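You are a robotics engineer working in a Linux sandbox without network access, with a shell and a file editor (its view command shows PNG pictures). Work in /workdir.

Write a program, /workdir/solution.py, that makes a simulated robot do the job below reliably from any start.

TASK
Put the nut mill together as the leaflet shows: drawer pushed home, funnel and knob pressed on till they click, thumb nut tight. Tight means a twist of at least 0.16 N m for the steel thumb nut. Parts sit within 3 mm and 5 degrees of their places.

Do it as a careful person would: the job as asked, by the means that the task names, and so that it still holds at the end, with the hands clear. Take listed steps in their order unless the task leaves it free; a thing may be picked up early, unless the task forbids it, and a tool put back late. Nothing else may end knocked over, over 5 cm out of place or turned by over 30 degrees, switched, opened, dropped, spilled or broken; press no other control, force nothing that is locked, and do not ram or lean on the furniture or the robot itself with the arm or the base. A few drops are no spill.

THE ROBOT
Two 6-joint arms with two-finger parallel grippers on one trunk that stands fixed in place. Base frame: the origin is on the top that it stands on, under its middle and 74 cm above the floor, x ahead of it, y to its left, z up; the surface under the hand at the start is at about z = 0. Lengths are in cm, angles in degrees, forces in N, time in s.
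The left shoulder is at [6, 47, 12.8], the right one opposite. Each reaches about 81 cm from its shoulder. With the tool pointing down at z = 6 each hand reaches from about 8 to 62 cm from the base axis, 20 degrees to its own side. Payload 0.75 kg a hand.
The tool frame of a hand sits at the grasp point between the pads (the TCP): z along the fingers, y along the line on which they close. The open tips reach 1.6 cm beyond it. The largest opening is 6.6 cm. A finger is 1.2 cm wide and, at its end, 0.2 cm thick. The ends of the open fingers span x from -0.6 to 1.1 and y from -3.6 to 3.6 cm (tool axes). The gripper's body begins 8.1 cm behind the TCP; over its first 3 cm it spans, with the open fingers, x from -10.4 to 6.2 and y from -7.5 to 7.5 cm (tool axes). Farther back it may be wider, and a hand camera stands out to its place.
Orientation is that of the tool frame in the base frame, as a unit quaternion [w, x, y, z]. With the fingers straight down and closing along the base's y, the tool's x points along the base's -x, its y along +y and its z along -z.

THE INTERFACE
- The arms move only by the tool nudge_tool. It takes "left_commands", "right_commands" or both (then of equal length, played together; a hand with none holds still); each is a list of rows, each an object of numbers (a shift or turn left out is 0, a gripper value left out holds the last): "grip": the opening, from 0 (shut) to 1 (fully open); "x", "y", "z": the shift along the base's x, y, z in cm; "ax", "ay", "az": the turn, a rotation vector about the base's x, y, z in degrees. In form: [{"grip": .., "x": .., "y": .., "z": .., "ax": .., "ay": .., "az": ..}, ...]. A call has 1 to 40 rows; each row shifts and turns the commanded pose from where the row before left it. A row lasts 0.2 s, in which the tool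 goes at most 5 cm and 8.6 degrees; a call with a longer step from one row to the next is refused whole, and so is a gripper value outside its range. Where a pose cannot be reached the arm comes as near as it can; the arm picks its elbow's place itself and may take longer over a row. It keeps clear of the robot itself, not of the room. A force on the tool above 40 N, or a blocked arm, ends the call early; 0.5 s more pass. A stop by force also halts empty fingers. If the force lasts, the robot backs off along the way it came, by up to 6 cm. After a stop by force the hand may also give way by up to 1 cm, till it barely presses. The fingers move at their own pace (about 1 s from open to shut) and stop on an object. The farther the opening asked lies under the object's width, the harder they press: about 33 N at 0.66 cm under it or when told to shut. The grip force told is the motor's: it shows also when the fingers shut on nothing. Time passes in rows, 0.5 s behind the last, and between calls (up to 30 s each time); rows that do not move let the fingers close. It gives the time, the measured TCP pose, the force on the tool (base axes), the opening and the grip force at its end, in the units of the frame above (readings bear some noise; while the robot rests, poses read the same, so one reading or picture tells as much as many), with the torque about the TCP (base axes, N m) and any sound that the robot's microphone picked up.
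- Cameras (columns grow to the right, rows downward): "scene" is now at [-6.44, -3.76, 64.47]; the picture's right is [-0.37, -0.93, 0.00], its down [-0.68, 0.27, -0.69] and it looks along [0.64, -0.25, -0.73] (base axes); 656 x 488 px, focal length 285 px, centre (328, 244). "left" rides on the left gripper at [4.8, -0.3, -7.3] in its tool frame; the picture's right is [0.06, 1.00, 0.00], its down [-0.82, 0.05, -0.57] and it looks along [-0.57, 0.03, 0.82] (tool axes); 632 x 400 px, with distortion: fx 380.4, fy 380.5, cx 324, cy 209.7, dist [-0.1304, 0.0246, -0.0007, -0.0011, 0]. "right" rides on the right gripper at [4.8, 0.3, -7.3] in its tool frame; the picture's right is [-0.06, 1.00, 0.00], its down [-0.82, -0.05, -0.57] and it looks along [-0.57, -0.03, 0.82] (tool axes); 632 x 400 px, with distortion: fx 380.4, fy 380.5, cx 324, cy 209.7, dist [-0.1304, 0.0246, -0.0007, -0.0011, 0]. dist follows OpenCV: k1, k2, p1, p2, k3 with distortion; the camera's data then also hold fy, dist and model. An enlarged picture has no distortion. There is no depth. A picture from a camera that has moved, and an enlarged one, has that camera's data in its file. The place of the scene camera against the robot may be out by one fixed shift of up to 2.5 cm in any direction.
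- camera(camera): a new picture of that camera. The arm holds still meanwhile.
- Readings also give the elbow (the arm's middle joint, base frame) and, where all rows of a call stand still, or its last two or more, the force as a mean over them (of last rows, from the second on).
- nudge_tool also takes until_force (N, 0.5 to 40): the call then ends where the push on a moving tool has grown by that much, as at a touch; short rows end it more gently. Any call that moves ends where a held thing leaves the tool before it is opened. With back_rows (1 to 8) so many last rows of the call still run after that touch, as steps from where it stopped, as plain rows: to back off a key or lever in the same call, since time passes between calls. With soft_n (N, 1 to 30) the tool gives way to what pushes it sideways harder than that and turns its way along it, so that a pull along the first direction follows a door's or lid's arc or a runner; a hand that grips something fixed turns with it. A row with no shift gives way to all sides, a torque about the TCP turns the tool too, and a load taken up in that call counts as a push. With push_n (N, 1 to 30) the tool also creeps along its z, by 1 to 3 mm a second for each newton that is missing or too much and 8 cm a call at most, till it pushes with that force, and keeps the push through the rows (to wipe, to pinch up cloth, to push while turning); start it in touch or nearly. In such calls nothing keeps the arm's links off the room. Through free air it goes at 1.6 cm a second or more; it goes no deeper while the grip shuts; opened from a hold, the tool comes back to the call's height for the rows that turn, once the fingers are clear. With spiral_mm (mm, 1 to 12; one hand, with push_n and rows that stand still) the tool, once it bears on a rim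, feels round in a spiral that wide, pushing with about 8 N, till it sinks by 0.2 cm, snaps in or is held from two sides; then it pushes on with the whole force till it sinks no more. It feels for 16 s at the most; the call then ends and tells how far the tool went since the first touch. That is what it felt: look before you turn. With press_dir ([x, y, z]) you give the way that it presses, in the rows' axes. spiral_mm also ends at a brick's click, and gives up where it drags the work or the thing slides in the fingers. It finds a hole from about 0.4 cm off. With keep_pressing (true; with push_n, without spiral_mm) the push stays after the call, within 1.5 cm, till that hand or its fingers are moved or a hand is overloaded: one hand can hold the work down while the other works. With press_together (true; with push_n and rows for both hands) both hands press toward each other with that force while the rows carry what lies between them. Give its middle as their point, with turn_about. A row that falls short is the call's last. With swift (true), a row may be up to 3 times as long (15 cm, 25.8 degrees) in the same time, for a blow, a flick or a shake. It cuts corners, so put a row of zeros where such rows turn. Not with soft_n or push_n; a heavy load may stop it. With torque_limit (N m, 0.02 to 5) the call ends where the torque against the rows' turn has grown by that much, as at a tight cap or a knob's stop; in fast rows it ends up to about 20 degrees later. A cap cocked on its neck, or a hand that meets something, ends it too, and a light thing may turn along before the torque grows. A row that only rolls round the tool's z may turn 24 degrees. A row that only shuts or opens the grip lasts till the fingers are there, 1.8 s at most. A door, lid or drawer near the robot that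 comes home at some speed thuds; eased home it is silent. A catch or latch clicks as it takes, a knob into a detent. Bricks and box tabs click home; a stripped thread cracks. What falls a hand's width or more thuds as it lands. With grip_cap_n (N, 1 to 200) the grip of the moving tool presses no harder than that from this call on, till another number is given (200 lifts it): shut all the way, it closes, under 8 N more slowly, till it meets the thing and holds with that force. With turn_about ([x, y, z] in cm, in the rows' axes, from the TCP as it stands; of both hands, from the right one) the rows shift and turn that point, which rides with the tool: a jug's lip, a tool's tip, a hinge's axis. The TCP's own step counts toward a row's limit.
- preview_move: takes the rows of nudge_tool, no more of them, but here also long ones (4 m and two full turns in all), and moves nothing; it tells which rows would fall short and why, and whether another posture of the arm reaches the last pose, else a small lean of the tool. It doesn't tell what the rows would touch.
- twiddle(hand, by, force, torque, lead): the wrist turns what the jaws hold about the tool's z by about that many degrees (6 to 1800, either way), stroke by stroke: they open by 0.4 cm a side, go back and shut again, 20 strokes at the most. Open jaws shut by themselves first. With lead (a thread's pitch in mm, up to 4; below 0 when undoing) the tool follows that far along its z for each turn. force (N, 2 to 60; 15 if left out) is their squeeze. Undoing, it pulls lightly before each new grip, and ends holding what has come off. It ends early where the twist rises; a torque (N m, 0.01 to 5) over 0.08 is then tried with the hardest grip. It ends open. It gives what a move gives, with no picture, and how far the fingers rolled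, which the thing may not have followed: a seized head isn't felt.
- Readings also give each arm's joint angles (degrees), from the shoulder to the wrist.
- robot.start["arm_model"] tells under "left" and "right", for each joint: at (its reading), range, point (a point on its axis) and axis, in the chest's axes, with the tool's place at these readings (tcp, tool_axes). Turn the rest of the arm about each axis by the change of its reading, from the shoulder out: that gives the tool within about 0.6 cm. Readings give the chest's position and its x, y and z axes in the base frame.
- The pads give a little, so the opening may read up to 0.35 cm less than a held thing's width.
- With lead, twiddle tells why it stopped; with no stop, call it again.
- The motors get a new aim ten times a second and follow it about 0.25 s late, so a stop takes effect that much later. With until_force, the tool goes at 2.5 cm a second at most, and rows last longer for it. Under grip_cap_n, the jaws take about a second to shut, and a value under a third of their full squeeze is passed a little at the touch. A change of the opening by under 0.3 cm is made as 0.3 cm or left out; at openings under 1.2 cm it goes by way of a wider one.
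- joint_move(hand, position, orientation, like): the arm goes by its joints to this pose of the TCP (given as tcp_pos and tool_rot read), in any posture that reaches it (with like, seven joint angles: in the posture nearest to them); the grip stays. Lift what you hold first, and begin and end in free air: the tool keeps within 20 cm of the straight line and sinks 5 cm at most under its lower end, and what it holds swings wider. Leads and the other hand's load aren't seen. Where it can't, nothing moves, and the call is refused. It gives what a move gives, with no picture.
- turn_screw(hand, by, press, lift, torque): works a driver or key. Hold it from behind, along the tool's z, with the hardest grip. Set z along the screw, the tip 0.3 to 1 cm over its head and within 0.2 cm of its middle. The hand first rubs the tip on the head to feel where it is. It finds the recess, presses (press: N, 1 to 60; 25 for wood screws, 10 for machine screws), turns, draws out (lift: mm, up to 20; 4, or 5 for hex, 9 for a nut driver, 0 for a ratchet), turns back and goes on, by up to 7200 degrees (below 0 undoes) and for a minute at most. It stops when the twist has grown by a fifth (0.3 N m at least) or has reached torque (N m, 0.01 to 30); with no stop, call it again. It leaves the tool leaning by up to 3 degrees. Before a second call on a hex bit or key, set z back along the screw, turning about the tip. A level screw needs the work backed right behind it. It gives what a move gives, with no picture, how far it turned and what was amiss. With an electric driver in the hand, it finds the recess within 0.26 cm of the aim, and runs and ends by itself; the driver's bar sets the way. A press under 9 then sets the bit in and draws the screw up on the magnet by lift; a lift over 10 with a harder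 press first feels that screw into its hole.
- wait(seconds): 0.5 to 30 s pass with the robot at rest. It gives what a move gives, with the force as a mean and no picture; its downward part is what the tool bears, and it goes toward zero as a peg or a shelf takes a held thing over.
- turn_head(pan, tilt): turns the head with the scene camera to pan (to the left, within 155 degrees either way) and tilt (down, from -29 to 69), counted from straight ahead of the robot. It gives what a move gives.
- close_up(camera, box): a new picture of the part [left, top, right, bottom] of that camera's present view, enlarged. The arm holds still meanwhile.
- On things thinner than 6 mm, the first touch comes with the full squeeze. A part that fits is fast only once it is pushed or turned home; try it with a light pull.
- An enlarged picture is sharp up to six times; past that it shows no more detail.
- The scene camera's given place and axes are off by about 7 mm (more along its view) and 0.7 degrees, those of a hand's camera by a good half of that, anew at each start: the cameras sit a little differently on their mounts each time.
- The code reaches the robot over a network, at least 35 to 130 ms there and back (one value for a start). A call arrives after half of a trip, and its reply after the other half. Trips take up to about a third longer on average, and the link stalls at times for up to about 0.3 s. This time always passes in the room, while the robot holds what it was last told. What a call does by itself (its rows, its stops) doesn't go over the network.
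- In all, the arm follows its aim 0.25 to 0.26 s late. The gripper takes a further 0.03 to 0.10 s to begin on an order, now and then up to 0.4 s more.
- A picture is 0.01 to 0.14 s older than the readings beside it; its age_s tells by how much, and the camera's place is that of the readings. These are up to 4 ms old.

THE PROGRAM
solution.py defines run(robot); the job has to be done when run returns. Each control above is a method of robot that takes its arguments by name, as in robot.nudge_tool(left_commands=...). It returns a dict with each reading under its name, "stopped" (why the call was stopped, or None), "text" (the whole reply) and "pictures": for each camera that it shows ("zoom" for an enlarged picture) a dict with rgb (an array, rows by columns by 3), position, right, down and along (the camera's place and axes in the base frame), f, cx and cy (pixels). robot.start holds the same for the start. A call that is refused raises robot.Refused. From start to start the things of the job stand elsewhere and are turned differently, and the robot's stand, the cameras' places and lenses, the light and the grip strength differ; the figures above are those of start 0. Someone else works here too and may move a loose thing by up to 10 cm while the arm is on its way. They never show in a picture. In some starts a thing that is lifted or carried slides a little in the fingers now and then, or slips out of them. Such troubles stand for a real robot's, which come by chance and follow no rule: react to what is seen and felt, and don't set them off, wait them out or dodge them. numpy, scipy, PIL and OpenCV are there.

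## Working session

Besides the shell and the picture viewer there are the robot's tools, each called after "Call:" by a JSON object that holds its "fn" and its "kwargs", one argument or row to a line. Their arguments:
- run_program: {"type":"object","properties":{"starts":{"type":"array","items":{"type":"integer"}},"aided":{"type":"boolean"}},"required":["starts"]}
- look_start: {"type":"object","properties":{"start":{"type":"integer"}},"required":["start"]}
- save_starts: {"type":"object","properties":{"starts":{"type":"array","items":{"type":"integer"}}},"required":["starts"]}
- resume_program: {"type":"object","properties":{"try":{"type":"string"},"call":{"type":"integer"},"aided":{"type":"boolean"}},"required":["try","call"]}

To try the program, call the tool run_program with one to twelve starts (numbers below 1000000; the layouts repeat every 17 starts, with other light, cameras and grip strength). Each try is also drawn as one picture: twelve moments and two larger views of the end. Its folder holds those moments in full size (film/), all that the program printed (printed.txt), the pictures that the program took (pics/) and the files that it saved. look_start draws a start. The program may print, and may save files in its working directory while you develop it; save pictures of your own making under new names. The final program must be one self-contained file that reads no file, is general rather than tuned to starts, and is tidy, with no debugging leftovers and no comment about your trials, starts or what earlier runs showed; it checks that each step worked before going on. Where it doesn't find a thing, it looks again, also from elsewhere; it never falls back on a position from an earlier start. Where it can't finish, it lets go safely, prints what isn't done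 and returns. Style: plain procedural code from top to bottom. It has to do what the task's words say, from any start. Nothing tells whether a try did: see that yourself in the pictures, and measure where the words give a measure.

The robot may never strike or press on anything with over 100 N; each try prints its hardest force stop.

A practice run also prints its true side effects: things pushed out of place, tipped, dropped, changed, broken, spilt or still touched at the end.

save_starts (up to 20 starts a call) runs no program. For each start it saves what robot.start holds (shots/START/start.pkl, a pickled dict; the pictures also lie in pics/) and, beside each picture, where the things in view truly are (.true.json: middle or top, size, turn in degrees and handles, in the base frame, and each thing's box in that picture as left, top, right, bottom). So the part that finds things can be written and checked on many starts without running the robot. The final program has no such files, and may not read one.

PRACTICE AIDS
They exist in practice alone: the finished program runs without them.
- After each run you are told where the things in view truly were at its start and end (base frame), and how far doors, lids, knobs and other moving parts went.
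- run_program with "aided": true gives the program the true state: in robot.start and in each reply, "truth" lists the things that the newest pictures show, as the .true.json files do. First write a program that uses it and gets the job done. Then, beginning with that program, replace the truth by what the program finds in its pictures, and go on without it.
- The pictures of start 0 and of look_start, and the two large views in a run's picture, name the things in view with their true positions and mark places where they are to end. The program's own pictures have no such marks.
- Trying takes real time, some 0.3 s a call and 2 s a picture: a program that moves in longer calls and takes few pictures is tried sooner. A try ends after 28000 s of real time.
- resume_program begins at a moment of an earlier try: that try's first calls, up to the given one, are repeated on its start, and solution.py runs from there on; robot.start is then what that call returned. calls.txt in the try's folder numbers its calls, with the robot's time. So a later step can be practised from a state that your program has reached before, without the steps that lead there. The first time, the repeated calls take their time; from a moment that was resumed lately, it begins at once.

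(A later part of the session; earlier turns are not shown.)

```bash
cd /workdir && cat src/g_*.py
```

```text
# ---------------------------------------------------------------- finding the parts

WORK_AREA = np.array([[-3.0, -58.0], [58.0, 30.0]])
HEAP_SLOPE = 1.4
KNOWN, TABLE, WARM, DARK, PALE = range(5)
WARM_PARTS = ('drawer', 'bush', 'knob')


def in_work_area(points):
    return np.all((WORK_AREA[0] < points[..., :2]) & (points[..., :2] < WORK_AREA[1]), axis=-1)


def table_grid(low, high, step):
    x, y = np.meshgrid(np.arange(low[0], high[0], step), np.arange(low[1], high[1], step), indexing='ij')
    return np.dstack([x, y, 0 * x])


def silhouette(view, things, grow=0.0):
    """The pixels that these things cover, each of their solids taken `grow` larger."""
    mask = np.zeros(view.rgb.shape[:2], np.uint8)
    for shape, pose in things:
        for solid in shape:
            if solid.kind in ('block', 'lathe'):
                spots = pixels(view, padded(moved(pose @ solid.place, solid.rows[:, :3]), grow))
                cv2.fillConvexPoly(mask, cv2.convexHull(np.round(spots).astype(np.int32)), 1)
    return mask > 0


def tones(view, known):
    """For each pixel whether it has the table's colour, in light or in shade, or a warm, dark or pale one."""
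    spots = pixels(view, table_grid(*WORK_AREA, 1.0).reshape(-1, 3))
    spots = spots[in_picture(view, spots)]
    spots = spots[colours((~known).astype(np.float32), spots) > 0.9]
    logs = np.log(view.soft + 6)
    table = colours(logs, spots)
    for _ in range(3):
        tint = np.abs((table - np.median(table, 0)) @ [1, 0, -1])
        table = table[tint <= np.quantile(tint, 0.75)]
    red, green, blue = np.moveaxis(logs - np.median(table, 0), 2, 0)
    odd = np.hypot((red - green) / 0.1, (blue - green) / 0.15) + np.maximum(-green - 0.6, green - 0.3).clip(0) * 3
    return np.select([known, odd < 1, red - blue > 0.15, green < -0.55], [KNOWN, TABLE, WARM, DARK], PALE)


def stands_free(tone, mask):
    """Whether some table shows round these pixels, as it does not round a drawing on a sheet."""
    inner, outer = (cv2.dilate(mask.astype(np.uint8), np.ones((size, size))) > 0 for size in (5, 11))
    return np.mean(tone[outer & ~inner] <= TABLE) > 0.25


def tidied(mask, gap):
    """A mask without its specks and with its narrow gaps closed."""
    solid = ndimage.binary_opening(mask, np.ones((2, 2)))
    return cv2.morphologyEx(solid.astype(np.uint8), cv2.MORPH_CLOSE, np.ones((gap, gap)))


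def fit_among(view, name, poses, radius, slack):
    """The best fit of a part that rests as in one of these poses, within a radius of them."""
    scale = view.focal[0] / np.linalg.norm(middle_of(name, poses[0]) - view.pose[:3, 3])
    shrink, fits = max(1, round(scale / (14 if np.ptp(POINTS[name]) < 6 else 8))), []
    for _, guess, slide in slide_search(view, SHAPES[name], poses, radius * scale, shrink):
        middle = middle_of(name, guess)
        spot = ground_spot(view, pixels(view, middle) + slide, middle[2])[0]
        fits.append(fit_shape([view], SHAPES[name], shift(*spot - middle) @ guess, slack,
                              (3 * shrink + 3, 2 * shrink + 2, 4, 3), about=shift(*spot)))
    return best_fit(fits, by='merit')


def fit_near(view, name, pose, radius, yaws=None, sink=0.05):
    """The best fit of a part that rests as in this pose, turned by one of the yaws and within a radius of it."""
    yaws = yaws or (range(-8, 9, 2) if period(name, pose) else [0])
    turned = [turn_about(middle_of(name, pose), z=yaw) @ pose for yaw in yaws]
    return fit_among(view, name, turned, radius, [1, 1, sink, 0, 0, 10 * (len(yaws) > 1)])


def spun(view, name, fit):
    """A fit turned to where the ring's lugs, the cone's square or the crank's arm show best.

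    A part that has tipped over may roll, so only its support is taken from that turn.
    """
    if name == 'crank' and fit.support > 0.4:
        other = best_fit((fit_shape([view], SHAPES[name], fit.pose @ turn(z=yaw), [0.1, 0.1, 0.05, 0, 0, 3], (8, 5, 3))
                          for yaw in (90, 180, 270)), by='merit')
        fit = other if other.merit > 1.15 * fit.merit + 3 else fit
    if name in ('ring', 'cone') and fit.support > 0.4:
        body, marks = SHAPES[name][:1], [solid for solid in SHAPES[name] if solid.kind == 'block']
        sight = SimpleNamespace(**{**vars(view), 'blockers': view.blockers + [(body, fit.pose)]})
        turns = [fit_shape([sight], marks, fit.pose @ turn(z=wrap(yaw, PERIOD[name])), [0, 0, 0, 0, 0, 3], (5, 3))
                 for yaw in range(0, PERIOD[name], 5)]
        best = max(turns, key=lambda each: (each.support - 0.5) * each.count + 2 * (each is turns[0]))
        pose = fit.pose if is_tipped(fit.pose) else best.pose
        fit = fit_shape([view], SHAPES[name], best.pose, [0.05, 0.05, 0.05, 0, 0, 0], (3,))
        fit.pose = pose
    return fit


def fit_aslant(view, name, fit, floor):
    """The best fit of a part that is propped up on something, beginning from its level fit."""
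    for angles, yaws in (((8, 16, 24, 33), (-10, -5, 0, 5, 10)), ((3, 7), (-2, 0, 2))):
        middle = middle_of(name, fit.pose)
        poses = [on_floor(name, turn_about(middle, *angle * turn(z=way)[:3, 0]) @ turn_about(middle, z=yaw) @ fit.pose, floor)
                 for angle in angles for way in range(0, 360, 30) for yaw in (yaws if period(name, fit.pose) else [0])]
        other = fit_among(view, name, poses, 1 + np.ptp(POINTS[name]) / 5, [1, 1, 0.15, 3, 3, 3])
        fit = best_fit([fit, other], by='merit')
    return fit


def fit_any_way(job, view, name, spot, radius):
    """The best fit of a part that rests near a spot, however it is turned; after a mishap it may also have tipped."""
    fits = []
    for angle in (0, *TIPPED.get(name, ()) * job.upset):
        pose = shift(*spot) @ resting(name, angle)
        fit = fit_near(view, name, pose, radius, range(0, period(name, pose) or 1, 5 if np.ptp(POINTS[name]) > 10 else 10))
        if fit.support > 0.35:
            fit = spun(view, name, best_fit([fit, fit_near(view, name, fit.pose, 1.0, sink=0.15)], by='merit'))
            if job.upset and fit.support < 0.85:
                aslant = spun(view, name, fit_aslant(view, name, fit, spot[2]))
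                fit = aslant if aslant.support > max(0.7, fit.support + 0.1) and aslant.merit > 1.25 * fit.merit else fit
            fit.merit *= 0.85 if angle else 1.0
            fits.append(fit)
    return best_fit(fits, by='merit')


def missing_parts(job):
    return [name for name in SEATS if name not in (*job.place, job.left.held, job.right.held)]


def spot_part(job, view, name, patch):
    """The best fit of a part to a patch of the table; its support counts for less where little of it shows."""
    height, eye, middle = POINTS[name][:, 2].mean(), view.pose[:3, 3], patch.mean(0)
    radius = np.linalg.norm(patch - middle, axis=1).max() + 1.0 + height
    fit = fit_any_way(job, view, name, middle + (eye - middle) * [1, 1, 0] * height / eye[2], radius)
    if fit.support > 0.4:
        whole = len(visible_edges(SimpleNamespace(**{**vars(view), 'blockers': []}), SHAPES[name], fit.pose).point)
        shown = fit.count / (whole + 1) * in_picture(view, pixels(view, moved(fit.pose, POINTS[name]))).mean()
        fit.support *= min(1.0, 0.5 + shown) * in_work_area(fit.pose[:3, 3])
    return fit


def patches(view, tone):
    """The patches of one tone in the work area, as points on the table: large ones first, but huge ones last."""
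    found = []
    for shade in (WARM, DARK, PALE):
        count, labels = cv2.connectedComponents(tidied(tone == shade, 5))
        for label in range(1, count):
            patch = ground_spot(view, np.argwhere(labels == label)[:, ::-1], 0.0)
            each = (np.linalg.norm(patch.mean(0) - view.pose[:3, 3]) / view.focal[0]) ** 2
            inside = patch[in_work_area(patch)]
            if len(inside) * each > 0.4 and stands_free(tone, labels == label):
                found.append((len(patch) * each, shade, inside, each))
    return [item[1:] for item in sorted(found, key=lambda item: (item[0] > 200, -item[0]))]


def is_mirage(job, name, pose):
    """Whether a hand has twice looked for the part there in vain."""
    return sum(np.linalg.norm(pose[:2, 3] - spot) < 2 for spot in job.mirages[name]) >= 2


def is_credible(job, view, tone, name, fit, spots):
    """Whether a fit has the part's tone, and either clear edges or the extent of the patch with these pixels.

    The cone mirrors the table and may have any tone.
    """
    if fit.support < 0.6 or fit.merit < 15 or is_mirage(job, name, fit.pose):
        return False
    thing = [(SHAPES[name], fit.pose)]
    outline = silhouette(view, thing)
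    shown = tone[outline & (tone != KNOWN)]
    toned = name == 'cone' or np.sum(shown == WARM if name in WARM_PARTS else shown > WARM) > len(shown) / 4
    covers = silhouette(view, thing, 0.25)[spots[:, 1], spots[:, 0]].mean() > 0.85
    return toned and stands_free(tone, outline) and (fit.support > 0.7 and fit.score > 0.42 or covers and fit.score > 0.36)


def among_things(job, view):
    """A view in which the known things hide what lies behind them, and their own edges do not count."""
    things = things_in_sight(job)
    bare = silhouette(view, [(FOOT_FACE, job.mill)]) & ~silhouette(view, [(MILL[1:], job.mill)] + things[1:], 0.1)
    return SimpleNamespace(**{**vars(view), 'blockers': view.blockers + things,
                              'free': view.free * (bare | ~silhouette(view, things, 0.1))})


def spot_parts(job, view, look):
    """Look closely, by `look`, at each patch in the view that is not table, for the parts that are missing."""
    tone = tones(view, silhouette(view, view.blockers + things_in_sight(job), 0.35) | (view.free < 1))
    for shade, patch, pixel_area in patches(view, tone):
        close = None
        while True:
            spots = np.round(pixels(view, patch)).astype(int).clip(0, view.size - 1)
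            unexplained = tone[spots[:, 1], spots[:, 0]] != KNOWN
            patch, spots = patch[unexplained], spots[unexplained]
            names = [name for name in missing_parts(job) if (name in WARM_PARTS) == (shade == WARM)
                     and len(patch) * pixel_area > 0.3 + 0.015 * np.ptp(POINTS[name]) ** 2]
            if not names:
                break
            close = close or look(padded(patch, 2.5))
            sight = among_things(job, close)
            fits = {name: spot_part(job, sight, name, patch) for name in names}
            fits = {name: fit for name, fit in fits.items() if is_credible(job, view, tone, name, fit, spots)}
            if not fits:
                break
            name = max(fits, key=lambda each: fits[each].merit)
            job.place[name] = fits[name].pose
            tone[silhouette(view, [(SHAPES[name], job.place[name])], 0.35)] = KNOWN


def spot_on_mill(job, view):
    """Look for the missing parts on the mill's foot and top, where they may have fallen."""
    things = things_in_sight(job)
    view.blockers, view.free = view.blockers + things, view.free * ~silhouette(view, things[1:] + [(COLLAR, job.mill)], 0.1)
    for name in missing_parts(job):
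        fits = []
        for middle, half in LEDGES:
            for side in (-0.5, 0.5):
                fit = fit_any_way(job, view, name, moved(job.mill, middle + half * [0, side, 0]), half[0] + 1)
                if fit.support > 0.7 and not is_mirage(job, name, fit.pose):
                    centre = middle_of(name, inverse(job.mill) @ fit.pose)
                    fits += [fit] * bool(np.all(np.abs(centre - middle)[:2] < half[:2]))
        fit = best_fit(fits, by='merit')
        if fit.score > 0.48 and fit.merit > 25:
            job.place[name] = fit.pose


def map_clutter(job):
    """Take what else stands on the table for heaps that rise from their near edges, and keep their points."""
    view, step = job.overview, 1.0
    low, eye = np.array([-4.0, -56.0]), view.pose[:3, 3]
    ground = table_grid(low, (108, 66), step)
    spots = pixels(view, ground)
    known = silhouette(view, view.blockers + things_in_sight(job), 0.6)
    strange, covered = (colours(mask.astype(np.float32), spots) > 0.5 for mask in (tones(view, known) > TABLE, known))
    heaps = tidied(strange & in_picture(view, spots), 5)
    _, labels, stats, _ = cv2.connectedComponentsWithStats(heaps)
    areas = stats[labels, cv2.CC_STAT_AREA] * heaps * step ** 2
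    large = areas > 300
    for _ in range(30):
        large |= covered & (cv2.dilate(large.astype(np.uint8), np.ones((1, 3))) > 0)
    heaps = large | (areas > 15)
    job.specks = ground[~heaps & (areas > 2)]
    points = ground[heaps]
    inward, depth, inside = unit((eye - points) * [1, 1, 0]), np.full(len(points), step / 2), np.ones(len(points), bool)
    for distance in np.arange(step, 75, step):
        cells = np.round(((points + distance * inward)[:, :2] - low) / step).astype(int)
        inside &= heaps[tuple(np.clip(cells, 0, np.array(heaps.shape) - 1).T)]
        depth += step * inside
    away = np.linalg.norm((eye - points)[:, :2], axis=1)
    points = points + (eye - points) * (depth / (away + eye[2] / HEAP_SLOPE))[:, None]
    points = points[points[:, 0] < 72]
    job.clutter = np.vstack([points[np.unique(np.round(points / 1.5), axis=0, return_index=True)[1]], ROBOT_POINTS])


def is_still_there(job, name):
    """Whether a loose part shows where it was left; one that is hidden from the scene camera is taken to be there."""
    pose, points = job.place[name], moved(job.place[name], POINTS[name])
    others = job.overview.blockers + things_in_sight(job, without=name)
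    if hidden(others, points, job.overview.pose[:3, 3]).mean() > 0.3:
        return True
    view = scene_view(job, padded(points, 2.5))
    view.blockers = others
    fit = spun(view, name, fit_near(view, name, pose, 0.6, sink=0.15))
    return fit.support > 0.6 and fit.score > 0.38 and np.linalg.norm((fit.pose - pose)[:3, 3]) < 1.0


def survey(job, parts=True):
    """With both hands out of the way, find anew the loose parts and the clutter that the scene camera sees."""
    stand_back(job.right)
    stand_back(job.left)
    job.overview = scene_view(job)
    if parts:
        for name in list(job.place):
            if name not in job.fitted and short_of_seat(job, name) is None and not is_still_there(job, name):
                del job.place[name]
        spot_parts(job, scene_view(job, table_grid(*WORK_AREA, 4.0).reshape(-1, 3)), lambda points: scene_view(job, points))
        if job.upset and missing_parts(job):
            spot_on_mill(job, mill_view(job))
    map_clutter(job)


def cells_in_sight(job, arm, angles, cells):
    lens = lens_at(arm, pose_at(arm, angles))
    spots = pixels(lens, cells)
    seen = in_picture(lens, spots, 25) & (spots[:, 1] < lens.centre[1])
    seen &= np.linalg.norm(cells - lens.pose[:3, 3], axis=1) < 45
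    seen[seen] = ~hidden(things_in_sight(job), cells[seen], lens.pose[:3, 3])
    return seen


def search(job, names):
    """Look for these parts with the hands' cameras, first where the scene camera cannot see."""
    cells = table_grid(*WORK_AREA, 1.5).reshape(-1, 3) + (0, 0, 0.3)
    taken = hidden(things_in_sight(job) + [(ROBOT, np.eye(4))], cells, (30, -15, 1e4))
    cells = cells[~taken & (KDTree(job.clutter[:, :2]).query(cells[:, :2])[0] > 1.5)]
    doubt = np.where(hidden(things_in_sight(job), cells, job.overview.pose[:3, 3]), 1.0, 0.05)
    neighbours = KDTree(cells).query_ball_point(cells, 6)
    for _ in range(14):
        if all(name in job.place for name in names):
            return survey(job, parts=False)
        middle = np.argmax([doubt[near].sum() for near in neighbours])
        options = [(doubt[cells_in_sight(job, arm, angles, cells)].sum() / (1 + (arm is job.left)), arm, angles)
                   for arm in (job.right, job.left) if arm.sightings and arm.held is None
                   for angles in viewpoints(arm, cells[middle], (24, 32), (-30, -15, 0, 15), (0, 20), 2.5)
                   if pose_at(arm, angles)[2, 3] > 14]
        doubt[neighbours[middle]] *= 0.5
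        for _, arm, angles in sorted(options, key=lambda option: -option[0])[:6]:
            path = clear_path(arm, angles)
            if path:
                stand_back(other_arm(arm))
                play_rows(arm, path)
                set_opening(arm, FULL_OPENING)
                view = hand_view(arm)
                view.blockers.append((ROBOT, np.eye(4)))
                spot_parts(job, view, lambda points: hand_view(arm, points, most=2.0))
                doubt[cells_in_sight(job, arm, angles, cells)] *= 0.02
                break
    if not all(name in job.place for name in names):
        job.mirages.clear()
        raise Trouble('the ' + ' and '.join(name for name in names if name not in job.place) + ' cannot be found')
```

```bash
cd /workdir && cat src/h_*.py
```

```text
# ---------------------------------------------------------------- choosing a hold

HOVER = 6.0
DOWN = np.array([0, 0, -1.0])


def turned_seats(job, name):
    """The poses in which a part is in its place."""
    seat = job.mill @ SEATS[name]
    if name == 'crank' and 'cone' in job.fitted:
        seat = seat @ turn(z=wrap(heading(job.place['cone']) - heading(seat), 90))
    if name == 'knob' and 'crank' in job.fitted:
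        seat = job.place['crank'] @ PIN
    return [seat @ turn(z=yaw) for yaw in range(0, 360, PERIOD[name] or 20)]


def nearest_seat(job, name, pose):
    return min(turned_seats(job, name), key=lambda seat: abs(wrap(heading(seat) - heading(pose))))


def short_of_seat(job, name, pose=None):
    """How far out along its way in a part sits on the mill; None if it is elsewhere."""
    pose = job.place[name] if pose is None else pose
    x, y, z = moved(inverse(turned_seats(job, name)[0]), pose[:3, 3])
    if name == 'drawer':
        return -x if -10 < x < 1 and np.hypot(y, z) < 0.8 else None
    return z if np.hypot(x, y) < 0.7 and -1 < z < ENTRY[name] + 0.1 else None


def way_in(name, seat):
    """The poses through which a part is led, from above to where it is let go."""
    if name == 'drawer':
        return [seat @ shift(-13, 0, 3), seat @ shift(-11.6, 0, 0.1), seat @ shift(-5.5, 0, 0.1)]
    heights = ENTRY[name] + (3.5 if name == 'knob' else 2.0), ENTRY[name], 2.7 if name == 'bush' else 0.0
    return [seat @ shift(z=height) for height in heights]


def strain(arm, poses, width, points, least):
    """How awkward these poses of the tool are; infinite if one is barred."""
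    hulls, worst = hand_hulls(width, arm.job.margin), 0.0
    for pose in poses:
        angles = angles_for(arm, pose)
        room = clearance(arm, angles, hulls, points, low=True)
        if room < least:
            return np.inf
        spare = np.minimum(angles - JOINT_LOW, JOINT_HIGH - angles)
        worst = max(worst, 2 * np.exp(-spare / 8).sum() + abs(angles[5]) / 150 + 3 * max(0.0, 1 - room))
    return worst


def pick_strain(arm, pose, grasp, points, least=0.3):
    """How awkward it is to take a part so, counting against it holds like those that have failed."""
    at = pose @ grasp.pose
    cost = strain(arm, [at, at @ shift(z=-2.5), shift(z=4) @ at], grasp.opening, points, least)
    if np.isinf(cost):
        return cost
    cost += 2 * sum(pose_gap(at, failed) < 3.5 for failed in arm.failed)
    return cost + strain(arm, [at @ shift(z=-HOVER)], FULL_OPENING, points, 2.5 * least) / 2


def best_seat(arm, name, grip, width, least=0.0):
    """The least strain of fitting a part that sits so in the hand, and the seat for that."""
    points = obstacles(arm.job, without=name)
    return min(((strain(arm, [pose @ inverse(grip) for pose in way_in(name, seat)], width, points, least), seat)
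                for seat in turned_seats(arm.job, name)), key=lambda item: item[0])


def fitting_grasp(job, name, pose):
    """The best hold in which the right hand can take a part from this pose and fit it, or None."""
    arm, best, least = job.right, None, np.inf
    points = np.vstack([obstacles(job, without=name), moved(pose, POINTS[name])])
    options = [(grasp.cost + pick_strain(arm, pose, grasp, points), grasp) for grasp in grasps(name, True)]
    for cost, grasp in sorted(options, key=lambda item: item[0]):
        if cost >= least or (best is not None and not PERIOD[name] and name != 'funnel'):
            break
        cost += best_seat(arm, name, inverse(grasp.pose), grasp.width)[0]
        if cost < least:
            best, least = grasp, cost
    return best


def free_spots(job, name, angle):
    """Poses on bare table for a part that leans so, in a list for each spot; the handy and roomy spots first."""
    front = -15 if name == 'drawer' or 'drawer' in job.fitted else -28
    lane = moved(job.mill, table_grid((front, -8), (8, 9), 2.0).reshape(-1, 3))
    others = np.vstack([obstacles(job, without=name), job.specks, lane,
                        *(middle_of(other, pose) for other, pose in job.place.items() if other != name)])
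    others = np.unique(np.round(others[:, :2] * 2), axis=0) / 2
    rest, yaws, spots = resting(name, angle), range(0, 360, 30), []
    half = moved(rest, POINTS[name]).max(0)[:2]
    for x, y in itertools.product(range(6, 46, 3), range(-48, 15, 3)):
        near = others[np.linalg.norm(others - (x, y), axis=1) < np.hypot(*half) + 5] - (x, y)
        rooms = [np.linalg.norm((np.abs(near @ turn(z=yaw)[:2, :2]) - half).clip(0), axis=1).min(initial=5) for yaw in yaws]
        poses = [standing(x, y, yaw) @ rest for yaw, room in zip(yaws, rooms) if room > max(2.0, np.median(rooms) - 1.5)]
        if poses:
            spots.append((np.hypot(x - 15, y + 8) / 12 - np.median(rooms), poses))
    return [poses for _, poses in sorted(spots, key=lambda spot: spot[0])]


def set_down_leans(name, pose):
    """The leans at which a part that was taken from this pose may be put down, the best first."""
    if not is_tipped(pose):
        return [0]
    return [SELF_RIGHTING.get(name, 0), *(angle for angle in TIPPED[name] if angle < lean(pose) + 40)]


def rolled_to(spot, hold):
    """A spot at which a round part leans, with the part rolled so that the hand in this hold is on its upper side."""
    down, along = -spot[2, :2], hold[:2, 2]
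    return spot @ turn(z=np.degrees(np.arctan2(*down[::-1]) - np.arctan2(*along[::-1])) * (lean(spot) > 1))


def is_handy(job, name, spot):
    """Whether the right hand can fit a part from this spot or, if it lies there, can swing it up."""
    if not is_tipped(spot) or name not in WAISTS:
        return fitting_grasp(job, name, spot if is_tipped(spot) else upright(spot)) is not None
    points, steepest = obstacles(job, without=name), 0.72 if lean(spot) > 135 else -0.6
    return any(pick_strain(job.right, spot, grasp, points) < 3
               for grasp in carrying_grasps(name, spot) if grasp.pose[2, 2] < steepest)


def plan_relay(job, name):
    """An arm, a hold and a free spot by which a part can be brought to where it is handy; or None."""
    pose, others = job.place[name], obstacles(job, without=name)
    points = np.vstack([others, moved(pose, POINTS[name])])
    options = [(grasp.cost + pick_strain(arm, pose, grasp, points) + (arm is job.left), arm, grasp)
               for arm in (job.right, job.left) if arm.sightings for grasp in carrying_grasps(name, pose)]
    options = sorted((option for option in options if np.isfinite(option[0])), key=lambda option: option[0])
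    for angle in set_down_leans(name, pose):
        spots = free_spots(job, name, angle)[:40]
        for _, arm, grasp in options[:12] + options[12::4]:
            for poses in spots:
                choices = [rolled_to(spot, grasp.pose) for spot in poses]
                costs = [pick_strain(arm, spot, grasp, others) for spot in choices]
                for index in np.argsort(costs)[:3]:
                    if costs[index] < 4 and is_handy(job, name, choices[index]):
                        return arm, grasp, choices[index]
    return None


# ---------------------------------------------------------------- taking and putting down

def look_closely(arm, name):
    """Refine a part's pose with the hand's camera."""
    job, pose = arm.job, arm.job.place[name]
    view = hand_view(arm, padded(moved(pose, POINTS[name]), 1.8))
    view.blockers += things_in_sight(job, without=name)
    fit = fit_near(view, name, pose, 1.5, sink=0.25)
    if (job.upset or fit.support < 0.7) and short_of_seat(job, name) is None:
        spot = *middle_of(name, pose)[:2], underside(name, pose)
        other = fit_any_way(job, view, name, spot, 1.5 + np.ptp(POINTS[name]) / 2)
        fit = other if other.merit > 1.1 * fit.merit else fit
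    if fit.support < 0.5:
        job.mirages[name].append(job.place.pop(name)[:2, 3])
        raise Trouble(f'the {name} is not where it was')
    job.place[name] = spun(view, name, fit).pose


def fit_in_hand(view, name, grip):
    """The best fit of a held part; one that has slid in the fingers has to show clearly better."""
    shape, pads, expected = SHAPES[name], view.tool @ PADS, view.tool @ grip
    spin = 4.0 if name in ('ring', 'cone') else 0.5
    roll = 0.4 if name in ('drawer', 'crank') else 1.0
    fit = best_fit((fit_shape([view], shape, expected, [0.3, 0.04, 0.15, roll, 3.0, spin], reaches, pads)
                    for reaches in ((6, 4, 3), (12, 8, 5, 3), (24, 16, 10, 6, 4, 3))), by='score')
    if fit.support > 0.85 and fit.score > 0.5:
        return fit
    slides = [shift(z=-0.3), shift(z=0.4), shift(z=0.9), shift(0.4), shift(-0.4), turn(x=5 * roll), turn(x=-5 * roll),
              *(turn(y=sign * pitch) for pitch in (7, 18, 32, 48, 64) for sign in (-1, 1))]
    slid = best_fit((fit_shape([view], shape, pads @ slide @ inverse(pads) @ expected, [0.5, 0.1, 0.5, 4 * roll ** 2, 8, spin + 1.5],
                               (20, 14, 10, 6, 4, 3), pads) for slide in slides), by='score')
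    return slid if slid.score > (1.0 if slid.support > fit.support + 0.1 else 1.12) * fit.score else fit


def measure_grip(arm):
    """Measure how the part sits between the fingers."""
    name = arm.held
    view = hand_view(arm, padded(moved(tool(arm) @ arm.grip, POINTS[name]), 1.0))
    view.blockers += things_in_sight(arm.job)
    fit = fit_in_hand(view, name, arm.grip)
    if opening(arm) < 0.5 * arm.grasp.width - 0.3 or (name == 'funnel' and fit.support < 0.4):
        arm.held = None
        raise Trouble(f'the {name} is not in the hand')
    if fit.support > 0.45:
        arm.grip = inverse(view.tool) @ spun(view, name, fit).pose
    return fit


def squared_up(grip, grasp, name):
    """A part's pose in the hand once the closing fingers have centred and aligned it."""
    x, _, z, _, pitch, spin = numbers(inverse(PADS) @ grip @ grasp.pose @ PADS)
    return PADS @ motion([x, 0, z, 0, pitch, spin * (name in ('ring', 'cone'))]) @ inverse(grasp.closed @ PADS)


def close_on(arm, name, grasp):
    """Go to a part, look at it and close the fingers on it in this hold."""
    job = arm.job
    stand_back(other_arm(arm))
    planned, arm.fitting = job.place[name] @ grasp.pose, False
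    travel(arm, planned @ shift(z=-HOVER))
    if opening(arm) < FULL_OPENING - 0.3:
        set_opening(arm, FULL_OPENING)
    arm.failed.append(planned)
    look_closely(arm, name)
    pose = shift(z=max(0.0, -underside(name, job.place[name]))) @ job.place[name]
    if pose_gap(planned, pose @ grasp.pose) > 2.5 or np.isinf(pick_strain(arm, pose, grasp, obstacles(job), 0.05)):
        raise Surprise(f'the {name} needs another hold')
    goal = arm.failed[-1] = job.place[name] @ grasp.pose
    set_opening(arm, grasp.opening)
    glide(arm, goal @ shift(z=-grasp.approach))
    settle(arm, goal @ shift(z=0.3 - grasp.approach), aside=0.15, height=0.3, tries=4)
    if not advance(arm, goal @ shift(z=-0.2), goal[:3, 2], 0.8):
        raise Trouble(f'the fingers met something on their way to the {name}')
    settle(arm, goal, aside=0.1, height=0.15)
    set_opening(arm, 0.0, grip_cap_n=200)
    arm.held, arm.grasp, arm.taken_from = name, grasp, job.place.pop(name)
    job.mirages[name].clear()
    arm.grip = squared_up(inverse(tool(arm)) @ arm.taken_from, grasp, name)


def take(arm, name, grasp):
    """Take a part in this hold and lift it clear."""
    lift = 7.0 if short_of_seat(arm.job, name) is None else max(7.0, ENTRY[name] + 1.5)
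    close_on(arm, name, grasp)
    glide(arm, shift(z=lift) @ tool(arm))
    measure_grip(arm)
    arm.failed.pop()


def carrying(arm, pose):
    """The tool's pose that has the held part at this pose."""
    return pose @ inverse(arm.grip)


def let_go(arm, distance):
    """Open the fingers and draw them off the part."""
    name, pose = arm.held, tool(arm) @ arm.grip
    arm.job.place[name], arm.held = pose, None
    set_opening(arm, min(opening(arm) + 1.2, FULL_OPENING))
    back_off(arm, distance)


def back_off(arm, distance):
    glide(arm, tool(arm) @ shift(z=-distance), step=1.0)


def put_down(arm, wanted=None):
    """Put what the hand holds down on the wanted spot or, failing that, on the next handy one."""
    name, points = arm.held, obstacles(arm.job)

    def awkward(spot):
        return strain(arm, [carrying(arm, shift(z=z) @ spot) for z in (0.3, 4)] + [carrying(arm, spot) @ shift(z=-5)],
                      opening(arm) + 1.2, points, 0.2)

    if wanted is None:
        measure_grip(arm)
    spots = (poses for angle in set_down_leans(name, arm.taken_from) for poses in free_spots(arm.job, name, angle))
    for poses in itertools.chain([] if wanted is None else [[wanted]], spots):
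        spot = goal = min((rolled_to(each, inverse(arm.grip)) for each in poses), key=awkward)
        if awkward(spot) < 4:
            travel(arm, carrying(arm, shift(z=4) @ spot))
            measure_grip(arm)
            hanging = tool(arm) @ arm.grip
            if lean(spot) > 1 and lean(inverse(spot) @ hanging) < 7:
                goal = shift(z=-underside(name, hanging)) @ hanging
        if awkward(goal) < 4:
            if advance(arm, carrying(arm, shift(z=1.0) @ goal), DOWN, 1.0):
                advance(arm, carrying(arm, goal), DOWN, 0.3)
            if (tool(arm) @ arm.grip - goal)[2, 3] < 0.75:
                let_go(arm, arm.grasp.approach + 2)
                arm.job.place[name] = spot if is_tipped(spot) else upright(arm.job.place[name])
                return
            glide(arm, shift(z=5) @ tool(arm))
            arm.job.specks = np.vstack([arm.job.specks, moved(spot, POINTS[name])])
    raise Trouble(f'there is no free spot for the {name}')


def relay(job, name):
    """Bring a part to a free spot within easy reach of the right hand, with less margin where room is scarce."""
    try:
        for job.margin in MARGINS:
            plan = plan_relay(job, name)
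            if plan is not None:
                arm, grasp, spot = plan
                take(arm, name, grasp)
                put_down(arm, spot)
                return True
        return False
    finally:
        job.margin = MARGINS[0]
```

```bash
cd /workdir && cat src/i_*.py src/j_*.py
```

```text
# ---------------------------------------------------------------- fitting the parts

NUT_TWIST, NUT_TWIST_LEAST = 0.36, 0.27
THREAD_PITCH = 0.125
PECKS = [[(0, 0, 0), (0, 0, 0)]] + [[(*moved(turn(z=angle), (radius, 0, 0))[:2], yaw)
                                     for angle, yaw in zip(range(first, 360, 90), (twist, -twist) * 2)]
                                    for radius, first, twist in ((0.09, 0, 1.5), (0.16, 45, 3), (0.24, 0, 0))]
SEAT_PLAY = {'drawer': [0.4, 0.15, 0.03, 0, 0, 1], 'ring': [0.08, 0.08, 0.3, 2, 2, 5],
             'cone': [0.05, 0.05, 0.3, 0.5, 0.5, 10], 'crank': [0.08, 0.08, 0.2, 1.5, 1.5, 10],
             'knob': [0.4, 0.4, 0.3, 2, 2, 0]}


def look_at_mill(job, name, least):
    """With the hands out of the way, see how far short of its place a part sits; None if it is not on the mill."""
    stand_back(job.right)
    stand_back(job.left)
    view = mill_view(job)
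    if not follow_mill(job, view, 7.0):
        raise Trouble('the mill is not where it was')
    if name == 'knob':
        view.blockers = things_in_sight(job, without='crank')
        refit_crank(job, view, job.place['crank'], [0.05, 0.05, 0.03, 0.5, 0.7, 10])
    view.blockers = things_in_sight(job, without=name)
    seat = nearest_seat(job, name, job.place.get(name, job.mill))
    if name == 'drawer':
        guesses = [seat @ shift(-out) for out in np.arange(0, 9.5, 0.5)]
    else:
        yaws = {'ring': (0, -30, 30, 60, 90, 120), 'cone': (0, -20, 20, 45), 'crank': (0, -8, 8)}.get(name, (0,))
        guesses = [seat @ shift(z=height) @ turn(z=yaw) @ (DROOP if name == 'crank' else np.eye(4))
                   for height in np.arange(0, ENTRY[name], 0.4) for yaw in yaws]
    play = SEAT_PLAY.get(name, [0.08, 0.08, 0.3, 2, 2, 0])
    fits = []
    for guess in guesses:
        fits.append(fit_shape([view], SHAPES[name], guess, play, (7, 4, 3)))
        if fits[-1].support > 0.85:
            break
    fit = best_fit(fits)
    if fit.support < least:
        return None
    job.place[name] = fit.pose
    return short_of_seat(job, name)


def refit_crank(job, view, about, slack):
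    """Measure the crank anew, as it turns freely and hangs a little."""
    crank = job.place['crank']
    fit = best_fit(fit_shape([view], SHAPES['crank'], crank, slack, (12, 8, 5, 3), about, crank @ turn(z=yaw))
                   for yaw in np.array([0, -0.6, 0.6, -1.2, 1.2]) * slack[5])
    if fit.support > 0.5:
        job.place['crank'] = fit.pose
    return fit


def aim_at_seat(arm):
    """Bring the held part over its way in, look at both it and the mill, and choose the seat."""
    job, name = arm.job, arm.held
    cost, seat = best_seat(arm, name, arm.grip, opening(arm), least=-0.5)
    if np.isinf(cost):
        put_down(arm)
        raise Trouble(f'the {name} cannot be fitted as it sits in the hand')
    travel(arm, carrying(arm, way_in(name, seat)[0]))
    measure_grip(arm)
    view = hand_view(arm)
    view.blockers.append((SHAPES[name], view.tool @ arm.grip))
    if name == 'knob':
        view.blockers += things_in_sight(job, without='crank')
        found = refit_crank(job, view, seat, [0.4, 0.4, 0.06, 0.5, 0.5, 3]).support > 0.5
    elif name == 'drawer':
        mill = job.mill
        found = follow_mill(job, mill_view(job), 3.0)
        move_mill(job, job.mill if pose_gap(mill, job.mill) > 0.15 else mill)
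    else:
        found = follow_mill(job, view, seat[2, 3] + GATE[name])
    if not found:
        raise Trouble('the mill is not where it was')
    return nearest_seat(job, name, seat)


def height_over(arm, seat):
    return (inverse(seat) @ tool(arm) @ arm.grip)[2, 3]


def peck(arm, line):
    """Try to lead the held part into its fit along the axis of this pose."""
    name, way = arm.held, -line[:3, 2]
    gate = GATE[name]
    if not advance(arm, carrying(arm, line @ shift(z=gate + 0.35)), way, 0.25):
        return False
    settle(arm, carrying(arm, line @ shift(z=gate + 0.3)), arm.grip[:3, 3], aside=0.07)
    advance(arm, carrying(arm, line @ shift(z=gate - 0.55)), way, 0.2, loose=0.04)
    if height_over(arm, line) > gate - 0.27:
        return False
    for yaw in (0, 3, -3, 6, -6) if name in ('ring', 'crank') else (0,):
        advance(arm, carrying(arm, way_in(name, line)[-1] @ turn(z=yaw)), way, 0.6 if gate > 1.5 else 0.25, loose=0.12,
                ease=0.0 if name == 'nut' else 0.6)
        if height_over(arm, line) < ENTERED[name]:
            return True
    return False


def lead_on(arm):
    """Lead the held part down over the shaft, collar or pin, feeling about where it meets a rim."""
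    name = arm.held
    for pecks in PECKS:
        seat = aim_at_seat(arm)
        glide(arm, carrying(arm, seat @ shift(z=ENTRY[name] + 1.3)))
        advance(arm, carrying(arm, seat @ shift(z=GATE[name] + 1.2)), -seat[:3, 2], 1.0)
        for x, y, yaw in pecks:
            if peck(arm, seat @ standing(x, y, yaw * bool(PERIOD[name]))):
                return
            glide(arm, shift(z=max(0.8, GATE[name] + 0.8 - height_over(arm, seat))) @ tool(arm), 0.5)
        glide(arm, shift(z=ENTRY[name] + 2 - height_over(arm, seat)) @ tool(arm), 1.0)
    put_down(arm)
    raise Trouble(f'the {name} does not go on')


def lead_drawer_in(arm):
    """Put the drawer's back end into the mill and slide it half way in."""
    for asides in ((0, 0.15, -0.15), (0, 0.3, -0.3)):
        seat = aim_at_seat(arm)
        way, (_, level, inside) = seat[:3, 0], way_in('drawer', seat)
        glide(arm, carrying(arm, level @ shift(-0.6, 0, 0.3)))
        for aside in asides:
            settle(arm, carrying(arm, level @ shift(0.9, aside, 0)), moved(arm.grip, (10, 0, 1)), aside=0.07, height=0.15)
            if advance(arm, carrying(arm, level @ shift(2.6, aside, 0)), way, 0.4):
                advance(arm, carrying(arm, inside), way, 0.6, loose=0.05)
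                return
            glide(arm, carrying(arm, level), step=0.4)
        glide(arm, carrying(arm, level @ shift(-1.4, 0, 2)))
    put_down(arm)
    raise Trouble('the drawer does not go into the mill')


def put_on(arm):
    """Put the held part on the mill and take the hand off it."""
    job, name = arm.job, arm.held
    job.clicks = 0
    if name == 'drawer':
        lead_drawer_in(arm)
        return let_go(arm, 4.5)
    lead_on(arm)
    if name == 'nut':
        roll_wrist(arm, 150, 10, torque_limit=0.15)
    let_go(arm, max(4.0, SHAFT_TOP + 2 - moved(tool(arm), (0, 0, TIP))[2]))


def push_pose(job, point, direction, width, yaws, tilts):
    """The best pose of the right hand that has its fingertips at a point and leans toward a direction."""
    arm, points = job.right, obstacles(job, without='drawer')
    poses = [shift(*point) @ turn(z=direction + yaw) @ turn(y=180 - tilt * np.cos(np.radians(yaw)))
             @ shift(-PAD_MIDDLE, 0, -TIP) for yaw in yaws for tilt in tilts]
    return min(poses, key=lambda pose: strain(arm, [pose @ shift(z=-1), pose @ shift(z=-HOVER)], width, points, -0.3))


def push_drawer(arm, out):
    """Ease the drawer home with the fingertips on either side of its knob."""
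    job, seat = arm.job, arm.job.mill @ SEATS['drawer']
    way = seat[:3, 0]
    home = push_pose(job, moved(seat, (-1.3, 0, 2.2)), heading(seat), 4.8, (0, 180), (35,))
    travel(arm, shift(z=4) @ shift(*-(out + 1.5) * way) @ home)
    set_opening(arm, 4.8)
    glide(arm, shift(*-(out + 1.5) * way) @ home)
    settle(arm, shift(*-(out + 0.8) * way) @ home, aside=0.15)
    advance(arm, shift(*-0.8 * way) @ home, way, 0.6, loose=0.1)
    advance(arm, shift(*0.7 * way) @ home, way, 0.2, loose=0.35)
    job.place['drawer'] = seat
    glide(arm, shift(*-2.5 * way) @ tool(arm))
    back_off(arm, 5)


def press_on(arm, name, stride):
    """Press the funnel by its inner shoulder, or the knob by its top, harder by `stride` till it clicks."""
    job = arm.job
    height, width, above = (3.35, 5.3, 11) if name == 'funnel' else (3.1, 0.6, 4)
    pose = push_pose(job, moved(turned_seats(job, name)[0], (0, 0, height)), 0, width, range(0, 360, 15), (0,))
    travel(arm, shift(z=above) @ pose)
    set_opening(arm, width)
    glide(arm, shift(z=2) @ pose)
    settle(arm, shift(z=1.4) @ pose, aside=0.1, height=0.2, tries=5)
    advance(arm, shift(z=-1) @ pose, DOWN, 0.3, loose=0.1, ease=0.0)
    for _ in range(int(4 / stride)):
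        deeper = shift(z=tool(arm)[2, 3] - pose[2, 3] - stride) @ pose
        if job.clicks or not glide(arm, deeper, may_stop=True):
            break
    glide(arm, shift(z=above + 2) @ pose)


def roll_wrist(arm, angle, step, **options):
    """Turn only the last joint, to this angle; False if the twist rose on the way."""
    start = angles_now(arm)
    rolls = np.linspace(start[5], angle, 2 + int(abs(angle - start[5]) / step))[1:]
    return play_rows(arm, [np.r_[start[:5], roll] for roll in rolls], may_stop=True, **options)


def over_nut(arm, yaw, height):
    return standing(*arm.job.mill[:2, 3], yaw, height + 0.3 + TIP) @ turn(x=180)


def regrip_nut(arm, height, roll, squeeze):
    """Open, wind the wrist back and take the nut anew, with the tool's axis on the shaft."""
    set_opening(arm, 4.0)
    roll_wrist(arm, roll, 22)
    settle(arm, over_nut(arm, heading(tool(arm)), height), aside=0.09, tries=6)
    set_opening(arm, 0.0, grip_cap_n=squeeze)
    if not 2.5 < opening(arm) < 3.3:
        raise Trouble('the nut is not between the fingers')


def twist_till_tight(arm):
    """Turn on in small steps; True once the twist has reached its mark, False if the nut just runs."""
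    twist = most = 0.0
    for _ in range(20):
        roll_wrist(arm, angles_now(arm)[5] + 1.5, 2)
        last, twist = twist, arm.job.reply[arm.hand + '_moment'][2]
        most = max(most, min(last, twist))
        if most >= NUT_TWIST:
            break
    return most >= NUT_TWIST_LEAST


def tighten_nut(arm):
    """Run the nut down in long light strokes, then tighten it with the full grip."""
    job, lowest = arm.job, SEATS['nut'][2, 3]
    height = max(lowest, job.place['nut'][2, 3])
    yaw = min(range(0, 360, 20), key=lambda each: abs(angles_for(arm, over_nut(arm, each, height))[5] + 120))
    travel(arm, over_nut(arm, yaw, height + 4))
    set_opening(arm, FULL_OPENING)
    if not follow_mill(job, hand_view(arm), height):
        raise Trouble('the mill is not where it was')
    advance(arm, over_nut(arm, yaw, height + 0.2), DOWN, 1.0)
    for _ in range(12):
        regrip_nut(arm, height, -150, 15)
        if height > lowest + 0.6:
            glide(arm, shift(z=-0.4) @ tool(arm))
        running = roll_wrist(arm, 150, 10, torque_limit=0.1)
        height = max(lowest, height - THREAD_PITCH * (angles_now(arm)[5] + 150) / 360)
        if not running:
            regrip_nut(arm, height, -30, 200)
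            if twist_till_tight(arm):
                set_opening(arm, 4.2)
                return back_off(arm, 4)
    raise Trouble('the nut does not come tight')


def point_crank(job):
    """Turn the crank by its knob to point as the leaflet shows."""
    arm, knob = job.right, job.place['knob']
    miss = wrap(heading(job.mill @ SEATS['crank']) - heading(job.place['crank']))
    if abs(miss) > 1.3:
        points = obstacles(job)
        close_on(arm, 'knob', min(grasps('knob', True), key=lambda grasp: pick_strain(arm, knob, grasp, points)))
        start = tool(arm)
        for yaw in np.linspace(0, miss, 2 + int(abs(miss) / 6))[1:]:
            swing = job.mill @ turn(z=yaw) @ inverse(job.mill)
            glide(arm, swing @ start, step=0.4)
        settle(arm, swing @ start, aside=0.1, tries=5)
        job.place['crank'] = swing @ job.place['crank']
        let_go(arm, 4.0)


# ---------------------------------------------------------------- the job

NEARLY_HOME = {'drawer': 9.5, 'funnel': 0.9, 'nut': 1.1, 'knob': 0.8}


def rise(arm):
    """Get a hand out of whatever it was doing, and back to its side."""
    job = arm.job
    if arm.held is not None and short_of_seat(job, arm.held, tool(arm) @ arm.grip) is not None:
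        let_go(arm, 4.0)
    elif arm.held is None and pose_gap(tool(arm), pose_at(arm, REST)) > 2:
        if job.reply[arm.hand + '_grip_force'] > 2:
            set_opening(arm, opening(arm) + 1.2)
        back_off(arm, np.clip(24 - tool(arm)[2, 3], 0, 5))
    path, low = [angles_now(arm)], tool(arm)[2, 3]
    for height in (min(low + 4, 29), min(low + 8, 29), 29):
        path += joint_line(arm, path[-1], raised(arm, path[-1], height), 1.5)
    play_rows(arm, path)
    stand_back(arm)


def get_ready(job):
    """Find the mill and the things around it, and calibrate both arms and the scene camera on the mill."""
    for arm in (job.left, job.right):
        rise(arm)
    job.place = {}
    find_mill(job)
    survey(job, parts=False)
    calibrate_arm(job.right, 9)
    stand_back(job.right)
    align_scene_camera(job)
    survey(job)
    try:
        calibrate_arm(job.left, 6)
    except Trouble as trouble:
        print(f'Going on with one hand: {trouble}.')
        job.left.sightings = []
    search(job, list(SEATS))


def in_drawers_way(job, name):
    x, y, z = moved(inverse(job.mill) @ job.place[name], POINTS[name]).T
    return np.any((z > 1.1) & (-23 - z / 2 < x) & (x < -5) & (np.abs(y) < 6.5 + z / 4))


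def shut_in_later(job, name):
    """Whether a part lies near the mill, where those that go on before it will keep the right hand from it."""
    now, order = job.place, list(SEATS)
    if np.linalg.norm((now[name] - job.mill)[:2, 3]) > 20:
        return False
    job.place = now | {other: job.mill @ SEATS[other] for other in order[:order.index(name)]}
    barred = fitting_grasp(job, name, now[name]) is None
    job.place = now
    return barred


def clear_the_way(job, name):
    """Move the loose parts that this one would run into, and those that the growing mill would shut in."""
    for other in SEATS:
        if other != name and other not in job.fitted:
            if name == 'funnel' and other not in job.place:
                search(job, [other])
            if other in job.place and name == 'drawer' and in_drawers_way(job, other):
                if not relay(job, other):
                    raise Trouble(f'the {other} lies in the way of the drawer')
            elif other in job.place and shut_in_later(job, other):
                relay(job, other)


def fetch(job, name):
    """Get a part into the right hand, in a hold in which it can be fitted."""
    if name not in job.place:
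        search(job, [name])
    clear_the_way(job, name)
    for _ in range(4):
        grasp = fitting_grasp(job, name, job.place[name])
        if grasp is not None:
            take(job.right, name, grasp)
            job.right.fitting = True
            return
        if not relay(job, name):
            break
    raise Trouble(f'the {name} is out of reach')


def finish(job, name, short):
    """Push, press or screw home a part that is on the mill; how far short of its place it then is."""
    arm = job.right
    if name == 'drawer':
        push_drawer(arm, short)
    elif name == 'nut':
        tighten_nut(arm)
    elif name in ('funnel', 'knob') and not job.clicks:
        for stride in (0.3, 0.8, 1.3):
            press_on(arm, name, stride)
            if job.clicks:
                break
        else:
            job.doubts.append(f'the {name} was not heard to click')
    elif name != 'knob':
        return short
    if name == 'knob':
        look_at_mill(job, name, 0.4)
        point_crank(job)
    return look_at_mill(job, name, 0.4)


def mount(job, name):
    """Bring a part to its place from wherever it is."""
    arm = job.right
    for hand in (job.left, arm):
        if hand.held is not None and not hand.fitting:
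            put_down(hand)
    short = short_of_seat(job, name) if name in job.place else None
    if short is None or short > NEARLY_HOME.get(name, 0.3):
        if arm.held is None:
            fetch(job, name)
        put_on(arm)
        short = look_at_mill(job, name, 0.4)
    if short is not None and short <= NEARLY_HOME.get(name, 0.3):
        short = finish(job, name, short)
    if short is None or abs(short) > 0.3:
        raise Trouble(f'the {name} is not in its place')
    job.fitted.append(name)


def take_stock(job, name):
    """After a mishap, get the hands clear and see where everything is."""
    job.upset = True
    for arm in (job.right, job.left):
        rise(arm)
        if arm.held is not None:
            measure_grip(arm)
    refind_mill(job)
    if job.right.held != name and look_at_mill(job, name, 0.65) is None:
        if name in job.place and short_of_seat(job, name) is not None:
            del job.place[name]
    survey(job)


def assemble(job):
    for _ in range(3):
        try:
            get_ready(job)
            break
        except Trouble as trouble:
            print(f'Looking again: {trouble}.')
    else:
        raise Trouble('the robot could not get its bearings')
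    for name in SEATS:
        upset = False
        for _ in range(10):
            try:
                if upset:
                    take_stock(job, name)
                mount(job, name)
                break
            except Trouble as trouble:
                print(f'Trying again: {trouble}.')
                upset = not isinstance(trouble, Surprise)
        else:
            raise Trouble(f'the {name} could not be put in its place')


def leave_off(job):
    """Put down whatever is still held and take both hands away."""
    for arm in (job.right, job.left):
        try:
            rise(arm)
            if arm.held is not None:
                put_down(arm)
                stand_back(arm)
        except Trouble as trouble:
            print(f'The {arm.hand} hand is not clear: {trouble}.')


def run(robot):
    job = SimpleNamespace(robot=robot, reply=robot.start, mill=shift(200), scene_fix=np.eye(4), overview=None,
                          place={}, fitted=[], clutter=ROBOT_POINTS, specks=ROBOT_POINTS, mirages=defaultdict(list),
                          margin=MARGINS[0], clicks=0, upset=False, doubts=[])
    job.left, job.right = make_arm(job, 'left'), make_arm(job, 'right')
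    try:
        assemble(job)
    except Trouble as trouble:
        job.doubts.append(f'{trouble}; not fitted: ' + ', '.join(name for name in SEATS if name not in job.fitted))
        leave_off(job)
    print('Not done: ' + '; '.join(job.doubts) + '.' if job.doubts else 'The nut mill is assembled.')
```

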